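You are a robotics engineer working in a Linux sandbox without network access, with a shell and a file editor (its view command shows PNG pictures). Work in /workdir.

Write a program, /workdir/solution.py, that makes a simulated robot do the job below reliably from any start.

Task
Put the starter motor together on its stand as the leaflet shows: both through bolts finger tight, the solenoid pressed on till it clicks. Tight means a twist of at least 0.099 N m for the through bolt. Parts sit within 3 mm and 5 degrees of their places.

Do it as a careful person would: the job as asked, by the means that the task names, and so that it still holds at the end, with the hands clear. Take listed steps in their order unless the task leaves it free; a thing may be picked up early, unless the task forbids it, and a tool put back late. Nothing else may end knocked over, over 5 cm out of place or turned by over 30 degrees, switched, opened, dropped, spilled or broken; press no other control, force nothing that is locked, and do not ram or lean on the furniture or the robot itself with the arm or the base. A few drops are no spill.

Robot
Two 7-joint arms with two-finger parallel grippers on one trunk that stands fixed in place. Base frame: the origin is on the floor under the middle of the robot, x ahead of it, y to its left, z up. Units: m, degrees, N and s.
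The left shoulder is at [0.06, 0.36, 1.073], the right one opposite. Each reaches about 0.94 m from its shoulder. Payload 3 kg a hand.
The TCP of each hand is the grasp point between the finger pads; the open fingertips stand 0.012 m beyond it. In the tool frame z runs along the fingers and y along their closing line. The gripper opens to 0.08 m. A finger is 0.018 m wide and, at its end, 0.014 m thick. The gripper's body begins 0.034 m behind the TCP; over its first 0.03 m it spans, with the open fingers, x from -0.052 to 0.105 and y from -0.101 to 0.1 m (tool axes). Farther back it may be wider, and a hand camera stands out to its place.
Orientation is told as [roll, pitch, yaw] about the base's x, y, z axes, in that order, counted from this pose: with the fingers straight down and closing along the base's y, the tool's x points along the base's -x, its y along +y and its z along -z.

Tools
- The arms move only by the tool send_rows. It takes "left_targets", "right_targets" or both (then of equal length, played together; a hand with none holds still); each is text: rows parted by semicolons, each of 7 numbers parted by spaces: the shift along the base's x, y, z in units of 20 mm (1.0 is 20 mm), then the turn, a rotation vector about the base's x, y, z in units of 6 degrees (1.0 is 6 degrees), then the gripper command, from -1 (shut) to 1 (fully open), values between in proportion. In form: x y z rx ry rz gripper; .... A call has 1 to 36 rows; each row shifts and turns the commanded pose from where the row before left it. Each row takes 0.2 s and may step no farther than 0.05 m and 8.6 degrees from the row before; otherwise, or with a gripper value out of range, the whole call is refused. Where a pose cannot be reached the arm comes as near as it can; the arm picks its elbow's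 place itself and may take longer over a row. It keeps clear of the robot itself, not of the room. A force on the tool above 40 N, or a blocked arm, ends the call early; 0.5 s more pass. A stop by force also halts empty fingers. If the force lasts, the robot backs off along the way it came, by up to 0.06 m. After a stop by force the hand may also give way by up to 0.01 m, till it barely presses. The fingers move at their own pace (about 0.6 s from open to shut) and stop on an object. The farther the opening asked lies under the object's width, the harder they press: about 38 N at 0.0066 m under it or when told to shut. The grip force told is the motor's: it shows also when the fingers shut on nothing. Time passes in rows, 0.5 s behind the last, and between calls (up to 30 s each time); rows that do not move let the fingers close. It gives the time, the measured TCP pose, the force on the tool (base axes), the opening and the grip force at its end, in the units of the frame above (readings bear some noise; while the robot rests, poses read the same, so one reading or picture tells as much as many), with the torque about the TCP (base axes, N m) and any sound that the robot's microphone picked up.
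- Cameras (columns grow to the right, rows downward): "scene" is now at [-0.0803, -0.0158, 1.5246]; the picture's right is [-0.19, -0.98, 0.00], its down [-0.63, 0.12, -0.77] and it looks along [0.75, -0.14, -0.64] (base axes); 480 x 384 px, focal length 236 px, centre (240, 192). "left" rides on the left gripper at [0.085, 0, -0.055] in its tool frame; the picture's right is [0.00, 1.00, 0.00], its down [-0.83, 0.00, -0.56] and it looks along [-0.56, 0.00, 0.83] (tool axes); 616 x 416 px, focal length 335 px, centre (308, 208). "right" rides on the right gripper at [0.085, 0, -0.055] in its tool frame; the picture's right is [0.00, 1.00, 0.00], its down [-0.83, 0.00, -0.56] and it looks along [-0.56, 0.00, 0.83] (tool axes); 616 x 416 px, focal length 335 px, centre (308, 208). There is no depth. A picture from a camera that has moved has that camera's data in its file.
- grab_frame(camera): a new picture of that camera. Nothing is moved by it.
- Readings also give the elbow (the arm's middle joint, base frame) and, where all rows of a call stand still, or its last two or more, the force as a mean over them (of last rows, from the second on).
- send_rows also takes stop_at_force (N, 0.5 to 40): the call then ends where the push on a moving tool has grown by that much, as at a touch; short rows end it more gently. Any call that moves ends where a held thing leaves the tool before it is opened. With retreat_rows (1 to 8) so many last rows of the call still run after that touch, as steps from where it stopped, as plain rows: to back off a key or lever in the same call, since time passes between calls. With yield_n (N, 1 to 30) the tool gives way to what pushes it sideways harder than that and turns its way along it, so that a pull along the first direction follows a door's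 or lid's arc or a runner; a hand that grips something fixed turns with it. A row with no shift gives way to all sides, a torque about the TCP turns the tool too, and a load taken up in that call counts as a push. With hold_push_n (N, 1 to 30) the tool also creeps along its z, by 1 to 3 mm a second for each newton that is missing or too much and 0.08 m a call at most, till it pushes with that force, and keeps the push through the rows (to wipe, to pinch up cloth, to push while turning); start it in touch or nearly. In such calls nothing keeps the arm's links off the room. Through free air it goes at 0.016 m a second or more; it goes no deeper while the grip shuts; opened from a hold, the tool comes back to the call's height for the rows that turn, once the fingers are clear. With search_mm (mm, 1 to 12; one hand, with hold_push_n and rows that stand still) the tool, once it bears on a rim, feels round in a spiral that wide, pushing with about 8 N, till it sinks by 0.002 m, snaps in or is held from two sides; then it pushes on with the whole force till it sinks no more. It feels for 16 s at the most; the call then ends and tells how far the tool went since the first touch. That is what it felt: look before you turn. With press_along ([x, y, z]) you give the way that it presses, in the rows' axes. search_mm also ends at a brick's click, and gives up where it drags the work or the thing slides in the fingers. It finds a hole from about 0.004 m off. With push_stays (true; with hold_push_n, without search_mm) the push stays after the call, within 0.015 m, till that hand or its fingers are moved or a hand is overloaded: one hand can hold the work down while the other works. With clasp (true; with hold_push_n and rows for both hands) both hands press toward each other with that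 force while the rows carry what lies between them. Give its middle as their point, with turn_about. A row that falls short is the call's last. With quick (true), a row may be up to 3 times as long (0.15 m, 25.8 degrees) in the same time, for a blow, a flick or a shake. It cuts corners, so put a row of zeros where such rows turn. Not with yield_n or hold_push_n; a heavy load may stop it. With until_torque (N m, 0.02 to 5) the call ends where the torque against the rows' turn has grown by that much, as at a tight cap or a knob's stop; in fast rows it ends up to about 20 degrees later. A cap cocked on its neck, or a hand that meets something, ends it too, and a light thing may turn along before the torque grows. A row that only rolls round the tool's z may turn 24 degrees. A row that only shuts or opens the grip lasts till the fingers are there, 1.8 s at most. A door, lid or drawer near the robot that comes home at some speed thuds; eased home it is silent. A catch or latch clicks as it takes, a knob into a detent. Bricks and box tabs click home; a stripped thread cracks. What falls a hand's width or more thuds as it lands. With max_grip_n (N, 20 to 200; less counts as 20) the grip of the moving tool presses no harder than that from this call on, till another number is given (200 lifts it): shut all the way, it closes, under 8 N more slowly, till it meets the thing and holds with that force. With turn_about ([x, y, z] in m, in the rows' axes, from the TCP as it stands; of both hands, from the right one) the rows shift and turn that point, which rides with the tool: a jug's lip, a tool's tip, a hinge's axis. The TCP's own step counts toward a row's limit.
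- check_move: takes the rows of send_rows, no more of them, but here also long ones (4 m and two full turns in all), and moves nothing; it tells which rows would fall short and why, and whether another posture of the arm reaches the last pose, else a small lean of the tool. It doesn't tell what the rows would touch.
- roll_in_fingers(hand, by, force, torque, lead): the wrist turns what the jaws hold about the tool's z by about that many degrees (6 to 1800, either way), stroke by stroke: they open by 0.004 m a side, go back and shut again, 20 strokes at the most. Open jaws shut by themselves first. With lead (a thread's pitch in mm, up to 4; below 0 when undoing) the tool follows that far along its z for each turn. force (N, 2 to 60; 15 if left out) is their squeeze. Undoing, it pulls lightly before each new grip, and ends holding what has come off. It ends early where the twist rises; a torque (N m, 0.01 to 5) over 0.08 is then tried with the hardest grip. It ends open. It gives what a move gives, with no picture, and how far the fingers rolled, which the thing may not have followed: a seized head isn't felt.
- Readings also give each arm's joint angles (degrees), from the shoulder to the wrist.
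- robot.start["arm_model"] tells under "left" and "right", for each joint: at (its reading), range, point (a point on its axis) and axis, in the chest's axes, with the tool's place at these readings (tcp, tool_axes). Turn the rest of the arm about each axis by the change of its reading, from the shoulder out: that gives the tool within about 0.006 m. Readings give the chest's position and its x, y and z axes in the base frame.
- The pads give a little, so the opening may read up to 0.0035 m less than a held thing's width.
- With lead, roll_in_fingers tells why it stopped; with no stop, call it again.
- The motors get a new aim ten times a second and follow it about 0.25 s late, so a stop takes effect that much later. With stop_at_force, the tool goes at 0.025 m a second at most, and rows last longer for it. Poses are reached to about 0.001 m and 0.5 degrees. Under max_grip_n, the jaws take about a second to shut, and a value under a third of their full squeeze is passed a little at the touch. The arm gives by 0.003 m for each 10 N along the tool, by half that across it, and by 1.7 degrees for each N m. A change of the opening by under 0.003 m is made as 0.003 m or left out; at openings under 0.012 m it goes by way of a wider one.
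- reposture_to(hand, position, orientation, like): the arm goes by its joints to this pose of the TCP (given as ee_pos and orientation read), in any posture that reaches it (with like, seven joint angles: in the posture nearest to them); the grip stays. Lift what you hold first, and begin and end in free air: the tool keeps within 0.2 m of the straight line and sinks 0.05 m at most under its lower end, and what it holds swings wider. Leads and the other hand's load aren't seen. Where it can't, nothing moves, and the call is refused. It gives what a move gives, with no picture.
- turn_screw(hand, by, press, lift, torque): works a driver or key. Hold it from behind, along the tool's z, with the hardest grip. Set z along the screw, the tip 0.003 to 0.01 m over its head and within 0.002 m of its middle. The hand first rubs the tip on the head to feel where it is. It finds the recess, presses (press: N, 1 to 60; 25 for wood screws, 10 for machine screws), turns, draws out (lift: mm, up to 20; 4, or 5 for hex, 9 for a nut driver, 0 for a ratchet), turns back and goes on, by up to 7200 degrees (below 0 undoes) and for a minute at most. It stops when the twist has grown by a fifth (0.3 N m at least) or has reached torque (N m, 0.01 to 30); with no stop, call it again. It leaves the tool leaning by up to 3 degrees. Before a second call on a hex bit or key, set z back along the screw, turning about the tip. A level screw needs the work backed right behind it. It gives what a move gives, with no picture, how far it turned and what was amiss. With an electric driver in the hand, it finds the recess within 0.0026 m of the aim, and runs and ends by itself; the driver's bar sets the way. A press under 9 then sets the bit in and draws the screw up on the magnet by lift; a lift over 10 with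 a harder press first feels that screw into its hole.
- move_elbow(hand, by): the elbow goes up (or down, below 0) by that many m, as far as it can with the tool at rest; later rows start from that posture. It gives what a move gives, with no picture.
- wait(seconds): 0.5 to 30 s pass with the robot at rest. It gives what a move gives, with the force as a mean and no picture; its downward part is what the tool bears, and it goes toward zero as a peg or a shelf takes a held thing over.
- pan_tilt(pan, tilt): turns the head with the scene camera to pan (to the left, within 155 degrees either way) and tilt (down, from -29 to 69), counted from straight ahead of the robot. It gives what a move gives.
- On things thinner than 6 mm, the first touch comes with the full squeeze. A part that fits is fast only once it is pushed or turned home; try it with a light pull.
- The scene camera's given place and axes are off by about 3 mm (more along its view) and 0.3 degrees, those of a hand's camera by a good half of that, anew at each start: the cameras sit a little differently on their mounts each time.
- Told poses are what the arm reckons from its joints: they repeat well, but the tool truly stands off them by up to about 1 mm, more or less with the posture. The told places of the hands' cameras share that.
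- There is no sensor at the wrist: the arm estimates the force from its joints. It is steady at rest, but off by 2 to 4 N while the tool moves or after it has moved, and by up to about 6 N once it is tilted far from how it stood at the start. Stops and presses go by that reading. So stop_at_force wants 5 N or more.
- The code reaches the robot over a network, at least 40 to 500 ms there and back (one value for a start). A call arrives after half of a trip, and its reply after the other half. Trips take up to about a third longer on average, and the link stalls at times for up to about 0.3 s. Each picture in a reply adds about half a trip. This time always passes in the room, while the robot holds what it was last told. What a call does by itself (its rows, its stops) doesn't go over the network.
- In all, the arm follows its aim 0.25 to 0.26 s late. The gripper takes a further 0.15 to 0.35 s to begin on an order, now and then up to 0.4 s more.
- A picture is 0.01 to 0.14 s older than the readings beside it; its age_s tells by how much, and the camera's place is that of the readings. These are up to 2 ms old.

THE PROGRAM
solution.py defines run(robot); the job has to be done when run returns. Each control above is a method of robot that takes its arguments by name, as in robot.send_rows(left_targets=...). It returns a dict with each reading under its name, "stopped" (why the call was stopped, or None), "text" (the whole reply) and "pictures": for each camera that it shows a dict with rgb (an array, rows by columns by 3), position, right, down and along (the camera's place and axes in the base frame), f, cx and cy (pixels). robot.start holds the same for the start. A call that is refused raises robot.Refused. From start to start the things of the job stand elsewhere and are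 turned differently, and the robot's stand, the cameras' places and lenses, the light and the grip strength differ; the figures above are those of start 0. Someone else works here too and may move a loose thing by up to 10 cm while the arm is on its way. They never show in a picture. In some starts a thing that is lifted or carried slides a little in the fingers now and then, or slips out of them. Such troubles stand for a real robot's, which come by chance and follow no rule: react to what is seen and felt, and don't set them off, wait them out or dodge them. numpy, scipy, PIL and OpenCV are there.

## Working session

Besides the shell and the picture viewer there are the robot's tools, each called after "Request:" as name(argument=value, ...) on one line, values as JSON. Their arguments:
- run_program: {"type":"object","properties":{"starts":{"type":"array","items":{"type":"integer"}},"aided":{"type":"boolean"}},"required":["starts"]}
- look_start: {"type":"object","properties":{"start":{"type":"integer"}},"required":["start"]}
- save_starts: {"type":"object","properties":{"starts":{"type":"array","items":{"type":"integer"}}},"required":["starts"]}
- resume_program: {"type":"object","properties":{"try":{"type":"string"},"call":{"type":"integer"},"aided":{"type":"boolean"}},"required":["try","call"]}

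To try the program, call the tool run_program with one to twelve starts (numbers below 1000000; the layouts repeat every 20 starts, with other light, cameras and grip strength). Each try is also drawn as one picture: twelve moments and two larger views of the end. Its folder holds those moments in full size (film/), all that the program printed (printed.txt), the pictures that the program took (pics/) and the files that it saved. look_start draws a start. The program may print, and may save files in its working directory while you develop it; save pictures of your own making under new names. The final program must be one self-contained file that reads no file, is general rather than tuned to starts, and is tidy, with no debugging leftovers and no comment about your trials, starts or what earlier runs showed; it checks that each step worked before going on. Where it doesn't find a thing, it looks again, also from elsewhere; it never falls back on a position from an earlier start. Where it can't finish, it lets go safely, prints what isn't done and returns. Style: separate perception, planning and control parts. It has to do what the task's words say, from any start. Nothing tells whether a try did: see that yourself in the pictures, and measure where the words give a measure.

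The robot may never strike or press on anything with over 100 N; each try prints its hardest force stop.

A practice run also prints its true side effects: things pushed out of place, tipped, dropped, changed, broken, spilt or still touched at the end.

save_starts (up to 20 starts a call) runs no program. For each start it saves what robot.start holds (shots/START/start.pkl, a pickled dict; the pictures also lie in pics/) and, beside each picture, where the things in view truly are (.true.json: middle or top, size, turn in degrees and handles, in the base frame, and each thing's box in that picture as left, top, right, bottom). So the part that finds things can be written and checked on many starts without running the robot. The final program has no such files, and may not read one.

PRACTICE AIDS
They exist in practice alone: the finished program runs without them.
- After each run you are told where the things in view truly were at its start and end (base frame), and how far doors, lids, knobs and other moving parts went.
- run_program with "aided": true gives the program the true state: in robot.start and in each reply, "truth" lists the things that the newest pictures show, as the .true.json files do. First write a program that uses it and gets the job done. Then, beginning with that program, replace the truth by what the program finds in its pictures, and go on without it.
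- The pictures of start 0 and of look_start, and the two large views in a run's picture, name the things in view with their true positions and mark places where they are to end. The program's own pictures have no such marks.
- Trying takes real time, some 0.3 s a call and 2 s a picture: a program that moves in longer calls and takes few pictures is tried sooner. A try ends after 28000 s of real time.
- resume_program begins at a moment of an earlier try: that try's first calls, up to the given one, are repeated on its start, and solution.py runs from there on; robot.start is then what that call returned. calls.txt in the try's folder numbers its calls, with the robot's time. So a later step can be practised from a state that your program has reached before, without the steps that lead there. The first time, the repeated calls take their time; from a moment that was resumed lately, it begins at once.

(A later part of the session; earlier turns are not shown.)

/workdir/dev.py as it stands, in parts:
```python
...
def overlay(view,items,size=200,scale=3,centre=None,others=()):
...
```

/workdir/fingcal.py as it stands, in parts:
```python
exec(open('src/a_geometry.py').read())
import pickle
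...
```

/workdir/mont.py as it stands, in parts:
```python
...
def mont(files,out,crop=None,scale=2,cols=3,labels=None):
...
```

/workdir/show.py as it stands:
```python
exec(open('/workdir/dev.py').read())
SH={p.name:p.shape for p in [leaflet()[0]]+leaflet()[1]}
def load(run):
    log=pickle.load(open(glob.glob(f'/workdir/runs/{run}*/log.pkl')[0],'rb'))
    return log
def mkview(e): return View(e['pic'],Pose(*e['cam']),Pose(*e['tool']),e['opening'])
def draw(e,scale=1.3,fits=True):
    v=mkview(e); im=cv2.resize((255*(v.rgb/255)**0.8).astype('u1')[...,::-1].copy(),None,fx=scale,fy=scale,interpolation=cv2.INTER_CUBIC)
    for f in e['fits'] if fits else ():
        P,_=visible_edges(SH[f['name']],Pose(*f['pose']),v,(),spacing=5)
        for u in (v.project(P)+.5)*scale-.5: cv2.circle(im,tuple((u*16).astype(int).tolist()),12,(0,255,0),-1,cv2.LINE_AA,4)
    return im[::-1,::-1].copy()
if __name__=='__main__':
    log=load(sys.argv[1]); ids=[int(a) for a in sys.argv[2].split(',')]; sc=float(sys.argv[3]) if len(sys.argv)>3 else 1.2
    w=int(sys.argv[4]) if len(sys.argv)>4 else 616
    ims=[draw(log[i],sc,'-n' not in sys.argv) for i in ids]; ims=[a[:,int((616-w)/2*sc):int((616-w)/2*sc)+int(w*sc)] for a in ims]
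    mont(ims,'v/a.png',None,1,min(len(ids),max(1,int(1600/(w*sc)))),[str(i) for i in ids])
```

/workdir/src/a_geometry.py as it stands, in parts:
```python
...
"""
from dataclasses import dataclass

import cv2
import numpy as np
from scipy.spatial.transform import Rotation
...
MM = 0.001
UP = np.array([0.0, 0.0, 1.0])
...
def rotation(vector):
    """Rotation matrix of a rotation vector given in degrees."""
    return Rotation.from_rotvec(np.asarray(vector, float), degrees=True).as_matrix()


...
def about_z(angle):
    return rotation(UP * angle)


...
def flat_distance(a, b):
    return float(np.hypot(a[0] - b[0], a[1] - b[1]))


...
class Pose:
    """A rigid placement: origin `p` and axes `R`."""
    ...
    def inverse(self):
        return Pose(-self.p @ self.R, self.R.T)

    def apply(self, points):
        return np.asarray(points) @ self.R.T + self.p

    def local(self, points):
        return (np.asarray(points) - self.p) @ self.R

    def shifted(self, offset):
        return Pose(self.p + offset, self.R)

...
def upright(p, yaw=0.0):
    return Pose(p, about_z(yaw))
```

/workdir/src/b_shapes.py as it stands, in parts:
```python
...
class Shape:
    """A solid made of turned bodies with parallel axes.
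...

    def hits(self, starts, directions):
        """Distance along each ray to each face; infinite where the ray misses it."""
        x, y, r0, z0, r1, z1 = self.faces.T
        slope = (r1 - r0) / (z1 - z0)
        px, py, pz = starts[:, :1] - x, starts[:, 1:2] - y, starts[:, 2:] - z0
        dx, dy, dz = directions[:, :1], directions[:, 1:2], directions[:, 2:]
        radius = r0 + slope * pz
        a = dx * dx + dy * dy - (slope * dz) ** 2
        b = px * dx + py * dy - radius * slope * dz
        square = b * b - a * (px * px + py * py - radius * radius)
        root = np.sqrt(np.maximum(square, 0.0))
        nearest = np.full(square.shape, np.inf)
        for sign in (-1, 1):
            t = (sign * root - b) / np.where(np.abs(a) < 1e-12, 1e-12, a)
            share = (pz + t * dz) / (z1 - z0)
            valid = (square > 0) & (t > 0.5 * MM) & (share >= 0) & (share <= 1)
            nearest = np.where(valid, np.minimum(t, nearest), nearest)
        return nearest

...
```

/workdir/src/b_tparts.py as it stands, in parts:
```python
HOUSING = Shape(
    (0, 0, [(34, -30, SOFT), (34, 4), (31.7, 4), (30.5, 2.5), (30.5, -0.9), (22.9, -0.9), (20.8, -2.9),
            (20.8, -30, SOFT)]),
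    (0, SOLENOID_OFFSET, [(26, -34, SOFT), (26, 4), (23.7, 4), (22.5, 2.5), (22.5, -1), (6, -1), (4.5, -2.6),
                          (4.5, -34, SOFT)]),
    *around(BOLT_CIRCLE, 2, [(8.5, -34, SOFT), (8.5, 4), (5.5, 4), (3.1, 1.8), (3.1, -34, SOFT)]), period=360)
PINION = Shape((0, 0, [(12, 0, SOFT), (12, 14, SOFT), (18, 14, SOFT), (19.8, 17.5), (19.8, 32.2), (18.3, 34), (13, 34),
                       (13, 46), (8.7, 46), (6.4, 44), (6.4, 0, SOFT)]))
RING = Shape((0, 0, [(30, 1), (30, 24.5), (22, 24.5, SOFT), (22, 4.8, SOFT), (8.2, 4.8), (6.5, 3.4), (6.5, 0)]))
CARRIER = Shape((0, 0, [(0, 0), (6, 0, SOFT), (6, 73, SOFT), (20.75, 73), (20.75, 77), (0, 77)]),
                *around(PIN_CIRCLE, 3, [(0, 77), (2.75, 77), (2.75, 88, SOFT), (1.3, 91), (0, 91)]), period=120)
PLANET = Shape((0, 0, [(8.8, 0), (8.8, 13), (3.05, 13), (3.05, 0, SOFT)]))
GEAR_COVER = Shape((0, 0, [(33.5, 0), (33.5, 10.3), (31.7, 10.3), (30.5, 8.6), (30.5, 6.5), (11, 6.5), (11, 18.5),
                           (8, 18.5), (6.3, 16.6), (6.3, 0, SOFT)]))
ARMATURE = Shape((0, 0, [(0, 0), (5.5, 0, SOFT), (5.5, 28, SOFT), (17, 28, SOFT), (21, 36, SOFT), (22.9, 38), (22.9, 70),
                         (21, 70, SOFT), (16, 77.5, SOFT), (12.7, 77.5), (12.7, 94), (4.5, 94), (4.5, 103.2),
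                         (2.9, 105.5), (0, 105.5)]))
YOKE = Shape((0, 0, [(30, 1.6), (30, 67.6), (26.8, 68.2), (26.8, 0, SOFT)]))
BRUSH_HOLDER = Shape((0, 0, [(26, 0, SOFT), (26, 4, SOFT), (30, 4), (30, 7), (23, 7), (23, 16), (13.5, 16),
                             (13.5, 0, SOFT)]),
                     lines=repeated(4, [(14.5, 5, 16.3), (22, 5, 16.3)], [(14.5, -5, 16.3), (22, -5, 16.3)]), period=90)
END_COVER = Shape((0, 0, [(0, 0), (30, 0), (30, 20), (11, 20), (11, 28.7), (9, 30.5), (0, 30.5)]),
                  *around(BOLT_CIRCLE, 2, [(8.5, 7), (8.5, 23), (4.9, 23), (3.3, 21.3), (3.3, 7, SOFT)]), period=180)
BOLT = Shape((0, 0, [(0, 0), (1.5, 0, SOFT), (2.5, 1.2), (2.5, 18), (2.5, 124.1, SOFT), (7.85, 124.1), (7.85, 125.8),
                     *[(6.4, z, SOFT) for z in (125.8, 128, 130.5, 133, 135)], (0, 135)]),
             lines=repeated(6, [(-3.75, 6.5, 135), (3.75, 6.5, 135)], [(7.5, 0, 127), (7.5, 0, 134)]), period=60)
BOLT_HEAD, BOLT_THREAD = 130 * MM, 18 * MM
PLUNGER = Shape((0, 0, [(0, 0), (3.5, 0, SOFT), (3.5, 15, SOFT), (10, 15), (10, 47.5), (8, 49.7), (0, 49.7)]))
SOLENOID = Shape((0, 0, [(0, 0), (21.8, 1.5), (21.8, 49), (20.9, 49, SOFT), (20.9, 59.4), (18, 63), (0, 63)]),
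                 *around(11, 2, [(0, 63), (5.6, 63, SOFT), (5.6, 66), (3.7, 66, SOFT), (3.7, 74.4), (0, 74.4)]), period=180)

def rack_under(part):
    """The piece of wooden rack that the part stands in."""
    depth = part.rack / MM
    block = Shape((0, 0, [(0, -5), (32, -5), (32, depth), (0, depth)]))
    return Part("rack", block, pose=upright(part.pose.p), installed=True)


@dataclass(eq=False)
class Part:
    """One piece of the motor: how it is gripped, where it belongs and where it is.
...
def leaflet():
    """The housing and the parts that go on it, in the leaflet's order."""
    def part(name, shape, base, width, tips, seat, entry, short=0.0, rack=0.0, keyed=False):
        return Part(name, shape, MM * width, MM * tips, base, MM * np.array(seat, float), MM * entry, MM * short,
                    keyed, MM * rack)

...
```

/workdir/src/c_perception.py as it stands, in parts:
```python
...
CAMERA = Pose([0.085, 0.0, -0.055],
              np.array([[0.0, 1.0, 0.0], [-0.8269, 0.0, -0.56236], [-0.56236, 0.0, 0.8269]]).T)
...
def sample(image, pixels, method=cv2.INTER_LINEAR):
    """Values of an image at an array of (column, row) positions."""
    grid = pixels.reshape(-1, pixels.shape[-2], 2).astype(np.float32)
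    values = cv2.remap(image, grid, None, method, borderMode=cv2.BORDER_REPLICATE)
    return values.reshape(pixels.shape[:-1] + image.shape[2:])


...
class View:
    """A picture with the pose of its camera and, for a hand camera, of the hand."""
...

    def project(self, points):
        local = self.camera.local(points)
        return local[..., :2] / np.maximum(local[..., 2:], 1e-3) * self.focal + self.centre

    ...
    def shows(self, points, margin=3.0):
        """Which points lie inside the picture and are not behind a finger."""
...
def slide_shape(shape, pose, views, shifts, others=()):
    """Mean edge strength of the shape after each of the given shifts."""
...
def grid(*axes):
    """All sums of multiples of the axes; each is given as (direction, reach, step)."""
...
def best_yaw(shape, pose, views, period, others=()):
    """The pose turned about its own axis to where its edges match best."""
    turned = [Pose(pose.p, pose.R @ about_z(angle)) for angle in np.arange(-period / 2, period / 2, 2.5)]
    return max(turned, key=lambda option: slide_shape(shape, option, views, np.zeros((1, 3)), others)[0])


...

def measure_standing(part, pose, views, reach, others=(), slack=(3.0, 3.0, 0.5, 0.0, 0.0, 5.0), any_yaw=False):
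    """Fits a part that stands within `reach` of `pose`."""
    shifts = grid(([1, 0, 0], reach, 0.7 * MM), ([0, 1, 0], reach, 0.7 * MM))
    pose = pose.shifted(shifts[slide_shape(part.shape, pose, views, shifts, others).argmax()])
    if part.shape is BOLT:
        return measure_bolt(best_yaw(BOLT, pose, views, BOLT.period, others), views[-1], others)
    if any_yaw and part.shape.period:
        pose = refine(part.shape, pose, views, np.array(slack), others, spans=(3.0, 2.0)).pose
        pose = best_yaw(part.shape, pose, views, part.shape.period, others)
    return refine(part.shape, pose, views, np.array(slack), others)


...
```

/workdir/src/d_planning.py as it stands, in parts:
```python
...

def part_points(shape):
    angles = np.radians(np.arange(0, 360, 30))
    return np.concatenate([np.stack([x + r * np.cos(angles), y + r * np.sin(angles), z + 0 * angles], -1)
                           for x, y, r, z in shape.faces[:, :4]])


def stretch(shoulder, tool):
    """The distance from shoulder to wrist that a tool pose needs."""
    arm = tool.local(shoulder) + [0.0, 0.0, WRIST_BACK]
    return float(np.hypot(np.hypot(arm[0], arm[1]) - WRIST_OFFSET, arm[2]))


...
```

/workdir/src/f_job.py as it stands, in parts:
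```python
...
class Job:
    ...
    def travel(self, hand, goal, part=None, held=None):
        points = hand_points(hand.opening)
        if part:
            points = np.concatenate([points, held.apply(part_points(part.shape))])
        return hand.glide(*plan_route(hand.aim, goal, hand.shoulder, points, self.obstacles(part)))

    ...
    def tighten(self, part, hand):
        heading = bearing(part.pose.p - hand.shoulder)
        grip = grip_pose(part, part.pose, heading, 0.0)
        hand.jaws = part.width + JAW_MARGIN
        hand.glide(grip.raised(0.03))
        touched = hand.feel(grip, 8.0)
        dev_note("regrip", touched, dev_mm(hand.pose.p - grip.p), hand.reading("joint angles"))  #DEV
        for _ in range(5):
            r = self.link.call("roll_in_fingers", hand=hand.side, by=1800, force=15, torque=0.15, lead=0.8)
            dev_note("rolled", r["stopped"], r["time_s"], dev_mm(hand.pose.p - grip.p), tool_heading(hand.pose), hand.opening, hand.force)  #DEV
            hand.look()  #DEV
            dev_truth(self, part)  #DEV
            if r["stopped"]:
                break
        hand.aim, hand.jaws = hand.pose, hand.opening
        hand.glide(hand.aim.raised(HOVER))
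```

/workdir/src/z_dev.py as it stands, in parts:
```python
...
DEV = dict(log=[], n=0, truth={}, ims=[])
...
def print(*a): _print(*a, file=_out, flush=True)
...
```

```bash
cd /workdir
cat > data.py <<'E'
exec(open('/workdir/show.py').read().split("if __name__")[0])
import json
def tpose(t):
    if t['name']=='through bolt':
        return Pose([.86,t['centre'][1],.745],rotation([0,3*np.sign(t['centre'][0]-.86),0]))
    if 'housing' in t['name']: return upright([.77,-.12,.827])
    return upright([*t['centre'][:2],t['foot_top_z'][0]],t['yaw']+90)
def layout(k):
    out={}
    for kk in (k%20,k%20+20,k%20+40):
      for c in('scene','left','right'):
        for t in json.load(open(f'/workdir/shots/{kk}/pics/000_{c}.true.json'))['things']: out[(t['name'],round(t['centre'][0],2),round(t['centre'][1],2))]=t
    return [t for t in out.values()]
def startviews(k):
    S=pickle.load(open(f'/workdir/shots/{k}/start.pkl','rb')); vs=[]
    for c in('left','right','scene'):
        p=S['pictures'][c]; cam=Pose(p['position'],Rotation.from_matrix(np.array([p[a] for a in('right','down','along')]).T).as_matrix())
        vs.append(View(p,cam,None if c=='scene' else cam@CAMERA.inverse(),.08))
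    return vs
SH['starter nose housing']=HOUSING
E
cat > t1.py <<'E'
exec(open('data.py').read())
from scipy.cluster.vq import kmeans2
F={}; tabs=[]
for k in range(60):
    T=[t for t in layout(k) if t['name'] in SH]
    for v in startviews(k)[:2]:
        g=grid(([1,0,0],.15,.02),([0,1,0],.4,.02))+[.7,-.12,.74]; g=g[v.shows(g)]
        if len(g)<100: continue
        c=sample(v.rgb,v.project(g)[None])[0]; tab=np.median(c,0); tabs.append(tab)
        f=lambda c:(lambda l:np.stack([l[:,0]-l[:,2],l[:,0]-l[:,1],l[:,1]],-1))(np.log((c+10)/(tab+10)))
        F.setdefault('table',[]).append(f(c))
        for t in T:
            sh=SH[t['name']]; P=tpose(t); rng=np.random.default_rng(0)
            fa=sh.faces; w=(fa[:,2]+fa[:,4])*np.hypot(fa[:,2]-fa[:,4],fa[:,3]-fa[:,5]); i=rng.choice(len(fa),200,p=w/w.sum()); u=rng.random(200); a=rng.random(200)*6.283
            r=np.maximum((fa[i,2]+u*(fa[i,4]-fa[i,2]))-.002,0); z=fa[i,3]+u*(fa[i,5]-fa[i,3])
            p=P.apply(np.stack([fa[i,0]+r*np.cos(a),fa[i,1]+r*np.sin(a),z-.001],-1)); p=p[v.shows(p)&(p[:,2]>(.776 if t['centre'][0]>.84 else 0))]
            if len(p)>20: F.setdefault(t['name'],[]).append(f(sample(v.rgb,v.project(p)[None])[0]))
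tabs=np.array(tabs); print(len(tabs),np.percentile(tabs,[0,50,100],axis=0)); print('logR/B',np.percentile(np.log(tabs[:,0]/tabs[:,2]),[0,10,50,90,100]).round(2))
sc=np.array([.2,.12,.4])
for n,l in F.items():
    a=np.concatenate(l); c,lab=kmeans2(a/sc,4,seed=1,minit='++')
    print(n,len(l),' | '.join('%d%% %s±%s'%(100*(lab==j).mean(),(c[j]*sc).round(2),a[lab==j].std(0).round(2)) for j in np.argsort([-(lab==j).mean() for j in range(4)])).replace('  ',' '))
E
python3 t1.py
```

```text
120 [[ 76.140625    84.22460938  93.74023438]
 [104.93701172 112.58447266 127.91357422]
 [140.37695312 153.84375    176.24365234]]
logR/B [-0.4  -0.29 -0.19 -0.13 -0.05]
table 120 68% [-0.05 -0.05 0.03]±[0.05 0.03 0.17] | 15% [ 0.38 0.18 -0.29]±[0.12 0.07 0.62] | 8% [ 1.29 0.98 -0.85]±[0.17 0.14 0.42] | 7% [ 0.89 0.42 -0.5 ]±[0.19 0.11 0.36]
pinion drive 115 34% [ 0.4  0.18 -0.64]±[0.06 0.04 0.22] | 24% [ 0.12 0.05 -1.34]±[0.1 0.06 0.32] | 23% [ 0.44 0.21 -1.38]±[0.1 0.05 0.38] | 17% [0.3 0.12 0.14]±[0.09 0.05 0.27]
ring gear 86 45% [0.48 0.16 0.3 ]±[0.05 0.02 0.12] | 35% [0.33 0.1 0.64]±[0.06 0.03 0.11] | 15% [ 0.61 0.2 -0.12]±[0.08 0.03 0.19] | 3% [ 0.24 0.08 -0.39]±[0.12 0.05 0.23]
planet carrier 106 42% [ 0.47 0.21 -0.82]±[0.06 0.04 0.2 ] | 28% [ 0.37 0.17 -0.12]±[0.06 0.04 0.27] | 23% [ 0.58 0.28 -0.99]±[0.11 0.05 0.24] | 6% [ 0.15 0.07 -0.56]±[0.11 0.06 0.32]
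planet gear 328 49% [ 1.16 0.36 -0.38]±[0.14 0.05 0.32] | 19% [ 0.83 0.25 -1.23]±[0.2 0.07 0.33] | 17% [ 1.45 0.52 -1.38]±[0.23 0.15 0.45] | 14% [ 0.19 0.06 -0.61]±[0.16 0.07 0.42]
gear cover 103 54% [ 0.92 0.26 -0.13]±[0.09 0.03 0.21] | 27% [ 1.16 0.34 -0.35]±[0.12 0.04 0.19] | 11% [ 0.47 0.13 -0.4 ]±[0.21 0.07 0.52] | 6% [ 1.36 0.39 -1.14]±[0.23 0.07 0.4 ]
armature 112 37% [ 0.25 0.12 -0.63]±[0.13 0.08 0.36] | 22% [ 1.29 0.7 -0.67]±[0.17 0.09 0.32] | 22% [ 0.7  0.37 -0.52]±[0.16 0.09 0.42] | 17% [ 1.75 1.01 -1.28]±[0.22 0.13 0.26]
brush holder 119 43% [ 1.08 0.5 -0.4 ]±[0.13 0.06 0.22] | 29% [ 0.83 0.42 -0.3 ]±[0.12 0.07 0.31] | 18% [ 1.38 0.66 -1.2 ]±[0.26 0.1 0.35] | 8% [ 0.22 0.14 -0.64]±[0.17 0.11 0.34]
starter nose housing 118 41% [0.34 0.14 0.33]±[0.04 0.03 0.11] | 25% [ 0.42 0.19 -0.1 ]±[0.04 0.03 0.13] | 23% [ 0.53 0.3 -0.17]±[0.07 0.06 0.15] | 9% [ 0.47 0.21 -0.65]±[0.07 0.05 0.25]
through bolt 120 30% [ 0.96 0.31 -0.33]±[0.11 0.06 0.24] | 29% [ 0.43 0.14 -0.4 ]±[0.08 0.03 0.13] | 22% [ 0.68 0.23 -0.32]±[0.09 0.03 0.2 ] | 17% [ 0.15 0.04 -0.15]±[0.08 0.04 0.15]
solenoid 64 76% [ 0.44 0.16 -0.71]±[0.15 0.06 0.37] | 12% [ 1.42 0.81 -0.81]±[0.16 0.09 0.3 ] | 6% [ 0.9  0.52 -0.89]±[0.16 0.11 0.41] | 4% [ 1.95 1.23 -1.48]±[0.2 0.19 0.43]
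field yoke 78 49% [ 0.15 0.09 -1.36]±[0.08 0.05 0.2 ] | 27% [ 0.43 0.24 -1.55]±[0.09 0.07 0.3 ] | 21% [ 0.17 0.08 -0.79]±[0.15 0.08 0.26] | 1% [ 1.13 0.85 -0.77]±[0.17 0.14 0.72]
solenoid plunger 79 51% [0.32 0.14 0.19]±[0.04 0.02 0.12] | 31% [ 0.33 0.17 -0.16]±[0.05 0.03 0.11] | 11% [ 0.11 0.04 -0.06]±[0.08 0.04 0.14] | 5% [ 0.48 0.25 -0.22]±[0.09 0.04 0.13]
end cover 68 53% [0.34 0.14 0.47]±[0.03 0.02 0.07] | 24% [0.36 0.16 0.23]±[0.04 0.02 0.13] | 19% [ 0.28 0.12 -0.27]±[0.1 0.05 0.18] | 3% [ 0.53 0.23 -0.82]±[0.1 0.05 0.3 ]
```

```bash
cd /workdir; cat > t2b.py <<'E'
exec(open('data.py').read())
def tab(v):
    g=grid(([1,0,0],.15,.02),([0,1,0],.4,.02))+[.7,-.12,.74]; g=g[v.shows(g)]
    c=sample(v.rgb,v.project(g)[None])[0]; t=np.median(c,0); return t.round(),np.log(t[0]/t[2]).round(2),len(g)
for k in (0,1,8):
    print(k,[tab(v) for v in startviews(k)[:2]])
for r in('012','013'):
    print(r,[tab(mkview(e)) for e in load(r)[:2]])
v=startviews(1)[0]; w=mkview(load('013')[0])
mont([a.rgb.astype('u1')[::-1,::-1,::-1].copy() for a in (v,w,startviews(7)[0],startviews(12)[1])],'v/a.png',None,.7,4)
E
python3 t2b.py
```

```text
0 [(array([138., 146., 158.], dtype=float32), np.float32(-0.14), 378), (array([137., 154., 176.], dtype=float32), np.float32(-0.25), 206)]
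1 [(array([132., 139., 160.], dtype=float32), np.float32(-0.2), 497), (array([104., 124., 151.], dtype=float32), np.float32(-0.37), 590)]
8 [(array([131., 146., 169.], dtype=float32), np.float32(-0.25), 444), (array([ 98., 110., 128.], dtype=float32), np.float32(-0.27), 544)]
012 [(array([119., 120., 130.], dtype=float32), np.float32(-0.09), 453), (array([117., 128., 145.], dtype=float32), np.float32(-0.21), 483)]
013 [(array([117., 121., 139.], dtype=float32), np.float32(-0.17), 451), (array([ 97., 113., 138.], dtype=float32), np.float32(-0.35), 484)]
```

View /workdir/v/a.png

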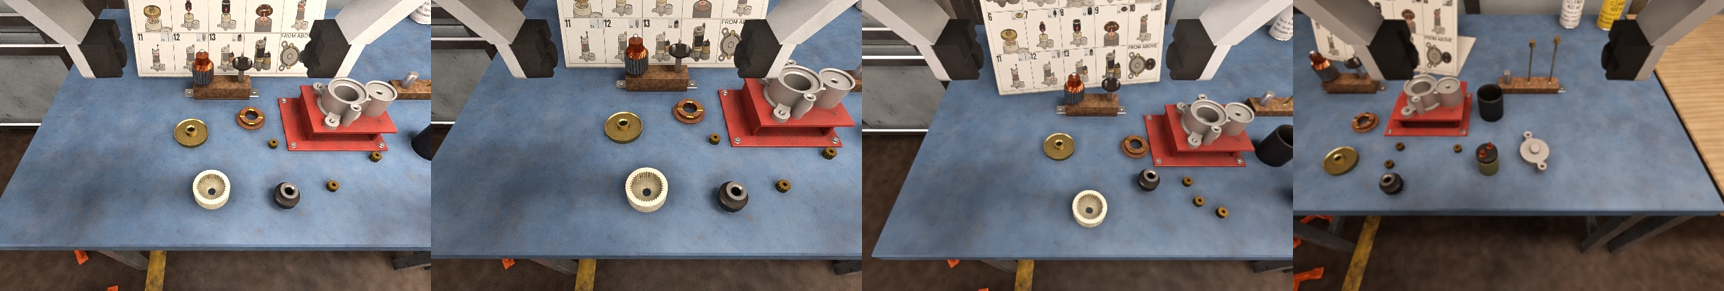

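```bash
cd /workdir; python3 - <<'E'
s=open('t1.py').read()
s=s.replace("tab=np.median(c,0);","px=v.rgb[::4,::4].reshape(-1,3)+10; bl=px[:,2]/px[:,0]; tab=np.median(px[bl>np.percentile(bl,70)],0)-10;")
s=s.replace("kmeans2(a/sc,4","kmeans2(a/sc,5").replace("range(4)","range(5)").replace("'%d%% %s±%s'%(100*(lab==j).mean(),(c[j]*sc).round(2),a[lab==j].std(0).round(2))","'%d%% %s'%(100*(lab==j).mean(),(c[j]*sc).round(2))")
s+="\nprint(np.percentile(np.concatenate(F['table'])[:,0],[5,25,50,60,65,70,75]).round(2))"
open('t1.py','w').write(s)
E
python3 t1.py
```

```text
120 [[ 72.  86. 100.]
 [ 96. 111. 129.]
 [138. 156. 176.]]
logR/B [-0.52 -0.4  -0.29 -0.24 -0.17]
table 120 68% [0.04 0.02 0.03] | 10% [0.49 0.25 0.06] | 8% [ 1.38 1.05 -0.84] | 7% [ 0.99 0.5 -0.48] | 5% [ 0.42 0.23 -1.08]
pinion drive 115 32% [ 0.51 0.26 -0.79] | 23% [ 0.2  0.11 -1.31] | 18% [ 0.52 0.28 -1.53] | 16% [ 0.45 0.22 -0.21] | 9% [0.41 0.2 0.38]
ring gear 86 33% [0.43 0.17 0.68] | 32% [0.56 0.23 0.39] | 20% [0.62 0.25 0.14] | 9% [ 0.75 0.29 -0.18] | 3% [ 0.33 0.15 -0.37]
planet carrier 106 49% [ 0.59 0.3 -0.97] | 25% [ 0.5  0.27 -0.4 ] | 12% [0.44 0.22 0.13] | 7% [ 0.79 0.42 -0.57] | 5% [ 0.22 0.14 -0.56]
planet gear 328 44% [ 1.24 0.43 -0.32] | 19% [ 0.98 0.33 -1.2 ] | 16% [ 1.59 0.52 -1.09] | 15% [ 0.31 0.14 -0.67] | 4% [ 1.3  0.79 -2.1 ]
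gear cover 103 54% [ 1.13 0.37 -0.18] | 18% [0.9 0.31 0.09] | 13% [ 1.45 0.46 -0.73] | 9% [ 0.85 0.27 -0.77] | 4% [ 0.35 0.14 -0.35]
armature 112 32% [ 0.31 0.17 -0.6 ] | 20% [ 0.65 0.37 -0.63] | 20% [ 1.53 0.86 -0.84] | 15% [ 1.09 0.61 -0.39] | 12% [ 1.93 1.14 -1.34]
brush holder 119 36% [ 1.1  0.59 -0.5 ] | 26% [ 0.94 0.49 -0.22] | 16% [ 1.48 0.75 -1.25] | 11% [ 1.4  0.5 -0.35] | 8% [ 0.33 0.22 -0.65]
starter nose housing 118 28% [0.43 0.21 0.39] | 24% [ 0.61 0.35 -0.16] | 21% [0.47 0.24 0.13] | 20% [ 0.52 0.27 -0.25] | 5% [ 0.64 0.34 -0.76]
through bolt 120 26% [ 0.47 0.19 -0.42] | 24% [ 0.94 0.34 -0.23] | 20% [ 0.69 0.27 -0.44] | 16% [ 0.21 0.1 -0.16] | 11% [ 1.14 0.42 -0.58]
solenoid 64 34% [ 0.5  0.27 -1.09] | 23% [ 0.68 0.23 -0.48] | 21% [ 0.42 0.16 -0.5 ] | 15% [ 1.38 0.81 -0.83] | 5% [ 1.97 1.25 -1.43]
field yoke 78 47% [ 0.24 0.16 -1.4 ] | 23% [ 0.52 0.31 -1.65] | 14% [ 0.42 0.24 -0.9 ] | 12% [ 0.11 0.08 -0.88] | 1% [ 1.22 0.91 -0.75]
solenoid plunger 79 50% [0.41 0.2 0.17] | 22% [ 0.44 0.25 -0.2 ] | 15% [ 0.34 0.19 -0.15] | 8% [ 0.17 0.1 -0.08] | 3% [ 0.62 0.34 -0.28]
end cover 68 66% [0.42 0.21 0.4 ] | 14% [0.43 0.21 0.03] | 10% [ 0.3  0.16 -0.36] | 6% [ 0.5  0.24 -0.38] | 2% [ 0.66 0.31 -1.04]
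[-0.02  0.02  0.06  0.09  0.11  0.29  0.45]
```

```bash
cd /workdir; python3 - <<'E'
s=open('src/b_shapes.py').read()
s=s.replace('''    def hits(self, starts''','''    def spots(self, count):
        """Points spread evenly over the solid, a little under its skin."""
        x, y, r0, z0, r1, z1 = self.faces.T
        areas = np.cumsum((r0 + r1) * np.hypot(r1 - r0, z1 - z0))
        serial = np.arange(count) + 0.5
        face = np.searchsorted(areas, serial / count * areas[-1])
        share, angle = serial * 0.7549 % 1, serial * 2.39996
        radius = np.maximum((r0 + 0 * r1)[face] + share * (r1 - r0)[face] - 1.5 * MM, 0.0)
        points = np.stack([x[face] + radius * np.cos(angle), y[face] + radius * np.sin(angle),
                           z0[face] + share * (z1 - z0)[face]], -1)
        return self.middle + (points - self.middle) * [1.0, 1.0, 0.9]

    def circles(self, count=12):
        """For each face, points round its two ends."""
        angles = 2 * np.pi * np.arange(count) / count
        return np.array([[[x + r * np.cos(a), y + r * np.sin(a), z] for r, z in ((r0, z0), (r1, z1)) for a in angles]
                         for x, y, r0, z0, r1, z1 in self.faces])

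    def hits(self, starts''').replace("(r0 + 0 * r1)[face]","r0[face]")
open('src/b_shapes.py','w').write(s)

s=open('src/b_tparts.py').read()
s=s.replace('''def rack_under(''','''# Colours as (warmth, hue, brightness) against the table's blue, with their tolerances.
TABLE_BLUE = ((0.0, 0.0, 0.0), (0.14, 0.08, 0.8))
STAND_RED = ((1.4, 0.36, -0.8), (0.45, 0.14, 0.9))
BRASS = ((1.2, -0.2, -0.5), (0.42, 0.11, 0.9))
BROWN = ((1.15, 0.02, -0.5), (0.35, 0.09, 0.8))
COPPER = ((1.45, 0.12, -0.8), (0.5, 0.12, 0.8))
CREAM = ((0.56, -0.05, 0.45), (0.2, 0.06, 0.45))
ALUMINIUM = ((0.46, 0.01, 0.1), (0.18, 0.06, 0.55))
BLACK = ((0.42, 0.03, -1.2), (0.32, 0.09, 0.6))
OLIVE = ((0.65, -0.1, -0.5), (0.28, 0.08, 0.5))

COLOURS = {HOUSING: [ALUMINIUM], PINION: [BLACK, ALUMINIUM], RING: [CREAM], CARRIER: [BLACK, ALUMINIUM],
           PLANET: [BRASS], GEAR_COVER: [BRASS], ARMATURE: [BLACK, COPPER, ALUMINIUM], YOKE: [BLACK],
           BRUSH_HOLDER: [BROWN, BRASS], END_COVER: [ALUMINIUM], BOLT: [BRASS, OLIVE], PLUNGER: [ALUMINIUM],
           SOLENOID: [BLACK, OLIVE, COPPER]}


def rack_under(''')
open('src/b_tparts.py','w').write(s)

s=open('src/d_planning.py').read()
a=s.index('def part_points'); b=s.index('def stretch')
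s=s[:a]+s[b:]
open('src/d_planning.py','w').write(s)
s=open('src/f_job.py').read()
s=s.replace("held.apply(part_points(part.shape))","held.apply(part.shape.circles().reshape(-1, 3))")
open('src/f_job.py','w').write(s)

s=open('src/c_perception.py').read()
s=s.replace('''    def project(self, points):''','''    @cached_property
    def tint(self):
        """Warmth, hue and brightness of each pixel against the table, which is the bluest large thing in view."""
        levels = np.log(cv2.GaussianBlur(self.rgb, (0, 0), 0.8) + 10.0)
        some = levels[::4, ::4].reshape(-1, 3)
        blueness = some[:, 2] - some[:, 0]
        red, green, blue = np.moveaxis(levels - np.median(some[blueness > np.percentile(blueness, 75)], 0), -1, 0)
        return np.stack([red - blue, (red + blue) / 2 - green, green], -1)

    def likeness(self, colours):
        """How well each pixel matches one of the colours, from 0 to 1."""
        misses = [(((self.tint - np.float32(mean)) / np.float32(spread)) ** 2).sum(-1) for mean, spread in colours]
        return 1 / (1 + (np.min(misses, 0) / 1.8) ** 2)

    def cover(self, placed):
        """A mask of the pixels that the fingers and the placed shapes take up."""
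        mask = np.zeros(self.rgb.shape[:2], np.float32)
        solids = [pose.apply(face) for shape, pose in placed for face in shape.circles()]
        if self.tool is not None:
            solids += [self.tool.apply((np.array(list(product(*box.T))) + [0, self.opening / 2, 0]) * [1, side, 1])
                       for box in FINGER_BOXES for side in (1, -1)]
        for solid in solids:
            if self.camera.local(solid)[:, 2].min() > 0.01:
                cv2.fillConvexPoly(mask, cv2.convexHull(np.rint(self.project(solid)).astype(np.int32)), 1.0)
        mask = cv2.dilate(mask, np.ones((3, 3)))
        mask[[0, -1]] = mask[:, [0, -1]] = 1.0
        return mask

    def project(self, points):''')
s+='''

def colour_scores(shape, stance, places, views, placed, lowest):
    """How well the colours in the views fit the shape, standing as `stance`, at each of the places."""
    spots = shape.spots(400)
    spots = spots[spots[:, 2] >= lowest]
    spots = stance.apply(spots[::max(1, len(spots) // 30)])
    middle = spots.mean(0)
    reach = np.linalg.norm(spots - middle, axis=1).max() + 5 * MM
    ring = np.stack([np.cos(np.arange(10) * np.pi / 5), np.sin(np.arange(10) * np.pi / 5)], -1)
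    inside, around_it = np.zeros((2, len(places), 2))
    for view in views:
        free = 1.0 - view.cover(placed)
        own, table = (np.stack([view.likeness(colours) * free, free], -1) for colours in (COLOURS[shape], [TABLE_BLUE]))
        inside += sample(own, view.project(places[:, None] + spots)).mean(1)
        sizes = view.focal * reach / np.linalg.norm(places + middle - view.camera.p, axis=1)
        around_it += sample(table, view.project(places + middle)[:, None] + sizes[:, None, None] * ring).mean(1)
    return inside[:, 0] / (inside[:, 1] + 0.25) * (0.6 + 0.4 * (around_it[:, 0] + 0.1) / (around_it[:, 1] + 0.2))


def best_places(scores, places, count, apart):
    scores = scores.copy()
    for _ in range(count):
        best = scores.argmax()
        if scores[best] < 0.2:
            return
        yield places[best], scores[best]
        scores[np.linalg.norm(places - places[best], axis=1) < apart] = 0.0


def find_standing(part, area, views, placed):
    """Looks for an upright part all over an area of the table; gives its fit, or None."""
    shape = part.shape
    stance = Pose(UP * RACK_FLOOR * bool(part.rack))
    lowest = BOLT_HEAD - 5 * MM if shape is BOLT else part.rack
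    found = []
    for place, score in best_places(colour_scores(shape, stance, area, views, placed, lowest), area, 6, 0.02):
        pose = stance.shifted(place)
        near = [(other, at) for other, at in placed if flat_distance(at.p, place) < 0.16]
        near += [(rack_shape(part.rack), pose)] * bool(part.rack)
        seeing = [view for view in views if view.shows(pose.apply([shape.middle])).all()]
        if seeing:
            fit = measure_standing(part, pose, seeing, 7 * MM, near, any_yaw=True)
            found.append((fit.support * score ** 0.5, fit))
            dev_cand(part, fit, score)  #DEV
    merit, fit = max(found, key=lambda entry: entry[0], default=(0.0, None))
    return fit if merit > 0.33 else None
'''
s=s.replace('''def measure_standing(part, pose, views, reach, others=(), slack=(3.0, 3.0, 0.5, 0.0, 0.0, 5.0), any_yaw=False):
    """Fits a part that stands within `reach` of `pose`."""
    shifts = grid(([1, 0, 0], reach, 0.7 * MM), ([0, 1, 0], reach, 0.7 * MM))
''','''def measure_standing(part, pose, views, reach, others=(), slack=(3.0, 3.0, 0.5, 0.0, 0.0, 5.0), any_yaw=False):
    """Fits a part that stands within `reach` of `pose`."""
    step = 1.3 * min(np.linalg.norm(pose.apply(part.shape.middle) - view.camera.p) / view.focal for view in views)
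    shifts = grid(([1, 0, 0], reach, step), ([0, 1, 0], reach, step))
''')
s=s.replace('''    turned = [Pose(pose.p, pose.R @ about_z(angle)) for angle in np.arange(-period / 2, period / 2, 2.5)]
    return max(turned, key=lambda option: slide_shape(shape, option, views, np.zeros((1, 3)), others)[0])
''','''    for reach, step in ((period / 2, 5.0), (4.0, 2.0)):
        turned = [Pose(pose.p, pose.R @ about_z(angle)) for angle in np.arange(-reach, reach + 0.1, step)]
        pose = max(turned, key=lambda option: slide_shape(shape, option, views, np.zeros((1, 3)), others)[0])
    return pose
''')
open('src/c_perception.py','w').write(s)
s=open('src/a_geometry.py').read()
s=s.replace("from dataclasses import dataclass\n","from dataclasses import dataclass\nfrom functools import cached_property\nfrom itertools import product\n")
open('src/a_geometry.py','w').write(s)
s=open('src/b_tparts.py').read()
a=s.index('def rack_under('); b=s.index('@dataclass(eq=False)')
s=s[:a]+'''RACK_FLOOR = 5 * MM


def rack_shape(depth):
    """The piece of wooden rack round a part that stands so deep in it."""
    return Shape((0, 0, [(0, -RACK_FLOOR / MM), (30, -RACK_FLOOR / MM), (30, depth / MM), (0, depth / MM)]))


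def rack_under(part):
    return Part("rack", rack_shape(part.rack), pose=upright(part.pose.p), installed=True)


'''+s[b:]
open('src/b_tparts.py','w').write(s)
E
cat > t4.py <<'E'
exec(open('data.py').read())
import time
C=[]
def dev_cand(part,fit,score): C.append((fit,score))
def dev_note(*a): pass
for k in map(int,sys.argv[1:]):
    vs=startviews(k)[:2]; T=layout(k); housing,parts=leaflet(); housing.pose=upright([.77,-.12,.827])
    placed=[(HOUSING,housing.pose)]
    area=grid(([1,0,0],.23,.004),([0,1,0],.47,.004))+[.71,-.12,.74]
    t0=time.time(); out=[]
    for p in sorted(parts,key=lambda p:(bool(p.rack) and p.shape is not ARMATURE,-p.shape.radius)):
        C.clear(); t1=time.time(); f=find_standing(p,area,vs,placed)
        tr=[tpose(t) for t in T if t['name']==p.name]
        mid=p.shape.middle if p.shape is not BOLT else UP*.13
        err=lambda f:min([np.linalg.norm(f.pose.apply(mid)-P.apply(mid)) for P in tr] or [9])*1e3
        good=max([(f.support*s**.5,f.support,s) for f,s in C if err(f)<6] or [(0,0,0)]); bad=max([(f.support*s**.5,f.support,s) for f,s in C if err(f)>=6] or [(0,0,0)])
        vis=max([sum(v.shows(P.apply([mid]))[0] for v in vs) for P in tr] or [0])
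        out.append('%s%s v%d %.2f/%.2f/%.2f>%.2f %.0fs'%(p.name[:9],'' if f and err(f)<6 else ' MISS' if f is None else ' WRONG',vis,*good,bad[0],time.time()-t1))
        if f: placed.append((p.shape,f.pose))
    print(k,'%.0fs'%(time.time()-t0),' | '.join(out))
E
python3 t4.py 1 7
```

```text
1 6s end cover v1 0.65/0.77/0.70>0.24 1s | gear cove v2 0.49/0.57/0.73>0.21 0s | ring gear v1 0.68/0.86/0.61>0.31 0s | field yok v1 0.64/0.82/0.61>0.37 0s | brush hol v2 0.51/0.65/0.60>0.27 1s | armature MISS v2 0.00/0.00/0.00>0.27 0s | solenoid v1 0.63/0.74/0.72>0.18 1s | pinion dr v2 0.51/0.60/0.73>0.29 0s | planet ge v2 0.46/0.65/0.50>0.26 0s | planet ge v2 0.42/0.56/0.56>0.26 0s | planet ge v2 0.39/0.52/0.57>0.26 0s | planet ca MISS v2 0.00/0.00/0.00>0.24 0s | solenoid  WRONG v2 0.00/0.00/0.00>0.35 0s | through b v1 0.72/0.93/0.60>0.22 1s | through b v1 0.66/0.87/0.57>0.34 1s
7 6s end cover v1 0.66/0.78/0.71>0.25 1s | gear cove v1 0.48/0.57/0.72>0.20 0s | ring gear MISS v1 0.00/0.00/0.00>0.25 0s | field yok v2 0.47/0.59/0.62>0.20 0s | brush hol v2 0.43/0.55/0.62>0.24 1s | armature MISS v1 0.00/0.00/0.00>0.25 0s | solenoid v1 0.60/0.72/0.70>0.17 1s | pinion dr v2 0.45/0.55/0.68>0.30 0s | planet ge v2 0.45/0.59/0.58>0.24 0s | planet ge v2 0.43/0.57/0.56>0.24 0s | planet ge v2 0.40/0.50/0.66>0.29 0s | planet ca MISS v2 0.00/0.00/0.00>0.26 1s | solenoid  MISS v2 0.00/0.00/0.00>0.33 0s | through b v1 0.74/0.95/0.61>0.20 1s | through b v1 0.65/0.85/0.59>0.23 1s
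```

```bash
cd /workdir; cat > t5.py <<'E'
exec(open('data.py').read())
k=1
vs=startviews(k)[:2]; T=layout(k); housing,parts=leaflet()
placed=[(SH[t['name']],tpose(t)) for t in T if t['name'] in SH and t['centre'][0]<.83]
area=grid(([1,0,0],.23,.004),([0,1,0],.47,.004))+[.71,-.12,.74]
ims=[]
for p in parts:
  if p.rack and p.shape is not BOLT:
    s=colour_scores(p.shape,Pose(UP*.005),area,vs,placed,p.rack)
    print(p.name,[(a[:2].round(3).tolist(),round(b,2)) for a,b in best_places(s,area,6,.02)])
    P=[tpose(t) for t in T if t['name']==p.name][0]; print('  true',s[np.linalg.norm(area-P.p,axis=1)<.008].max())
    for v in vs:
        if v.shows(P.apply([p.shape.middle])).all():
            f=measure_standing(p,P,[v],.007,[(rack_shape(p.rack),P)],any_yaw=True); print('   ',f.support,(f.pose.p-P.p).round(4))
            ims.append(overlay(v,[(p.shape,f.pose)],80,4,others=[(rack_shape(p.rack),P)]))
mont(ims[:5],'v/a.png',None,1,5)
E
python3 t5.py
```

```text
planet carrier [([0.878, -0.132], np.float64(0.6)), ([0.918, -0.132], np.float64(0.58)), ([0.486, -0.44], np.float64(0.57)), ([0.942, -0.128], np.float64(0.57)), ([0.858, -0.132], np.float64(0.57)), ([0.898, -0.128], np.float64(0.56))]
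  true 0.44162502758643024
    0.7731363773345947 [-0.0029 -0.0005 -0.    ]
    0.775815486907959 [ 0.0049  0.0049 -0.0001]
armature [([0.89, -0.124], np.float64(0.55)), ([0.874, 0.252], np.float64(0.54)), ([0.922, -0.12], np.float64(0.54)), ([0.878, 0.188], np.float64(0.53)), ([0.942, -0.12], np.float64(0.52)), ([0.886, 0.224], np.float64(0.52))]
  true 0.43978510464678994
    0.722058117389679 [-0.0023 -0.0007 -0.0001]
    0.7799755930900574 [0.006  0.0061 0.    ]
solenoid plunger [([0.898, -0.116], np.float64(0.57)), ([0.894, 0.28], np.float64(0.56)), ([0.894, 0.228], np.float64(0.56)), ([0.942, -0.124], np.float64(0.54)), ([0.918, -0.116], np.float64(0.52)), ([0.894, 0.252], np.float64(0.51))]
  true 0.469174569046635
    0.6980590224266052 [-0.0037  0.0027 -0.0001]
    0.6955642104148865 [0.0051 0.0036 0.    ]
```

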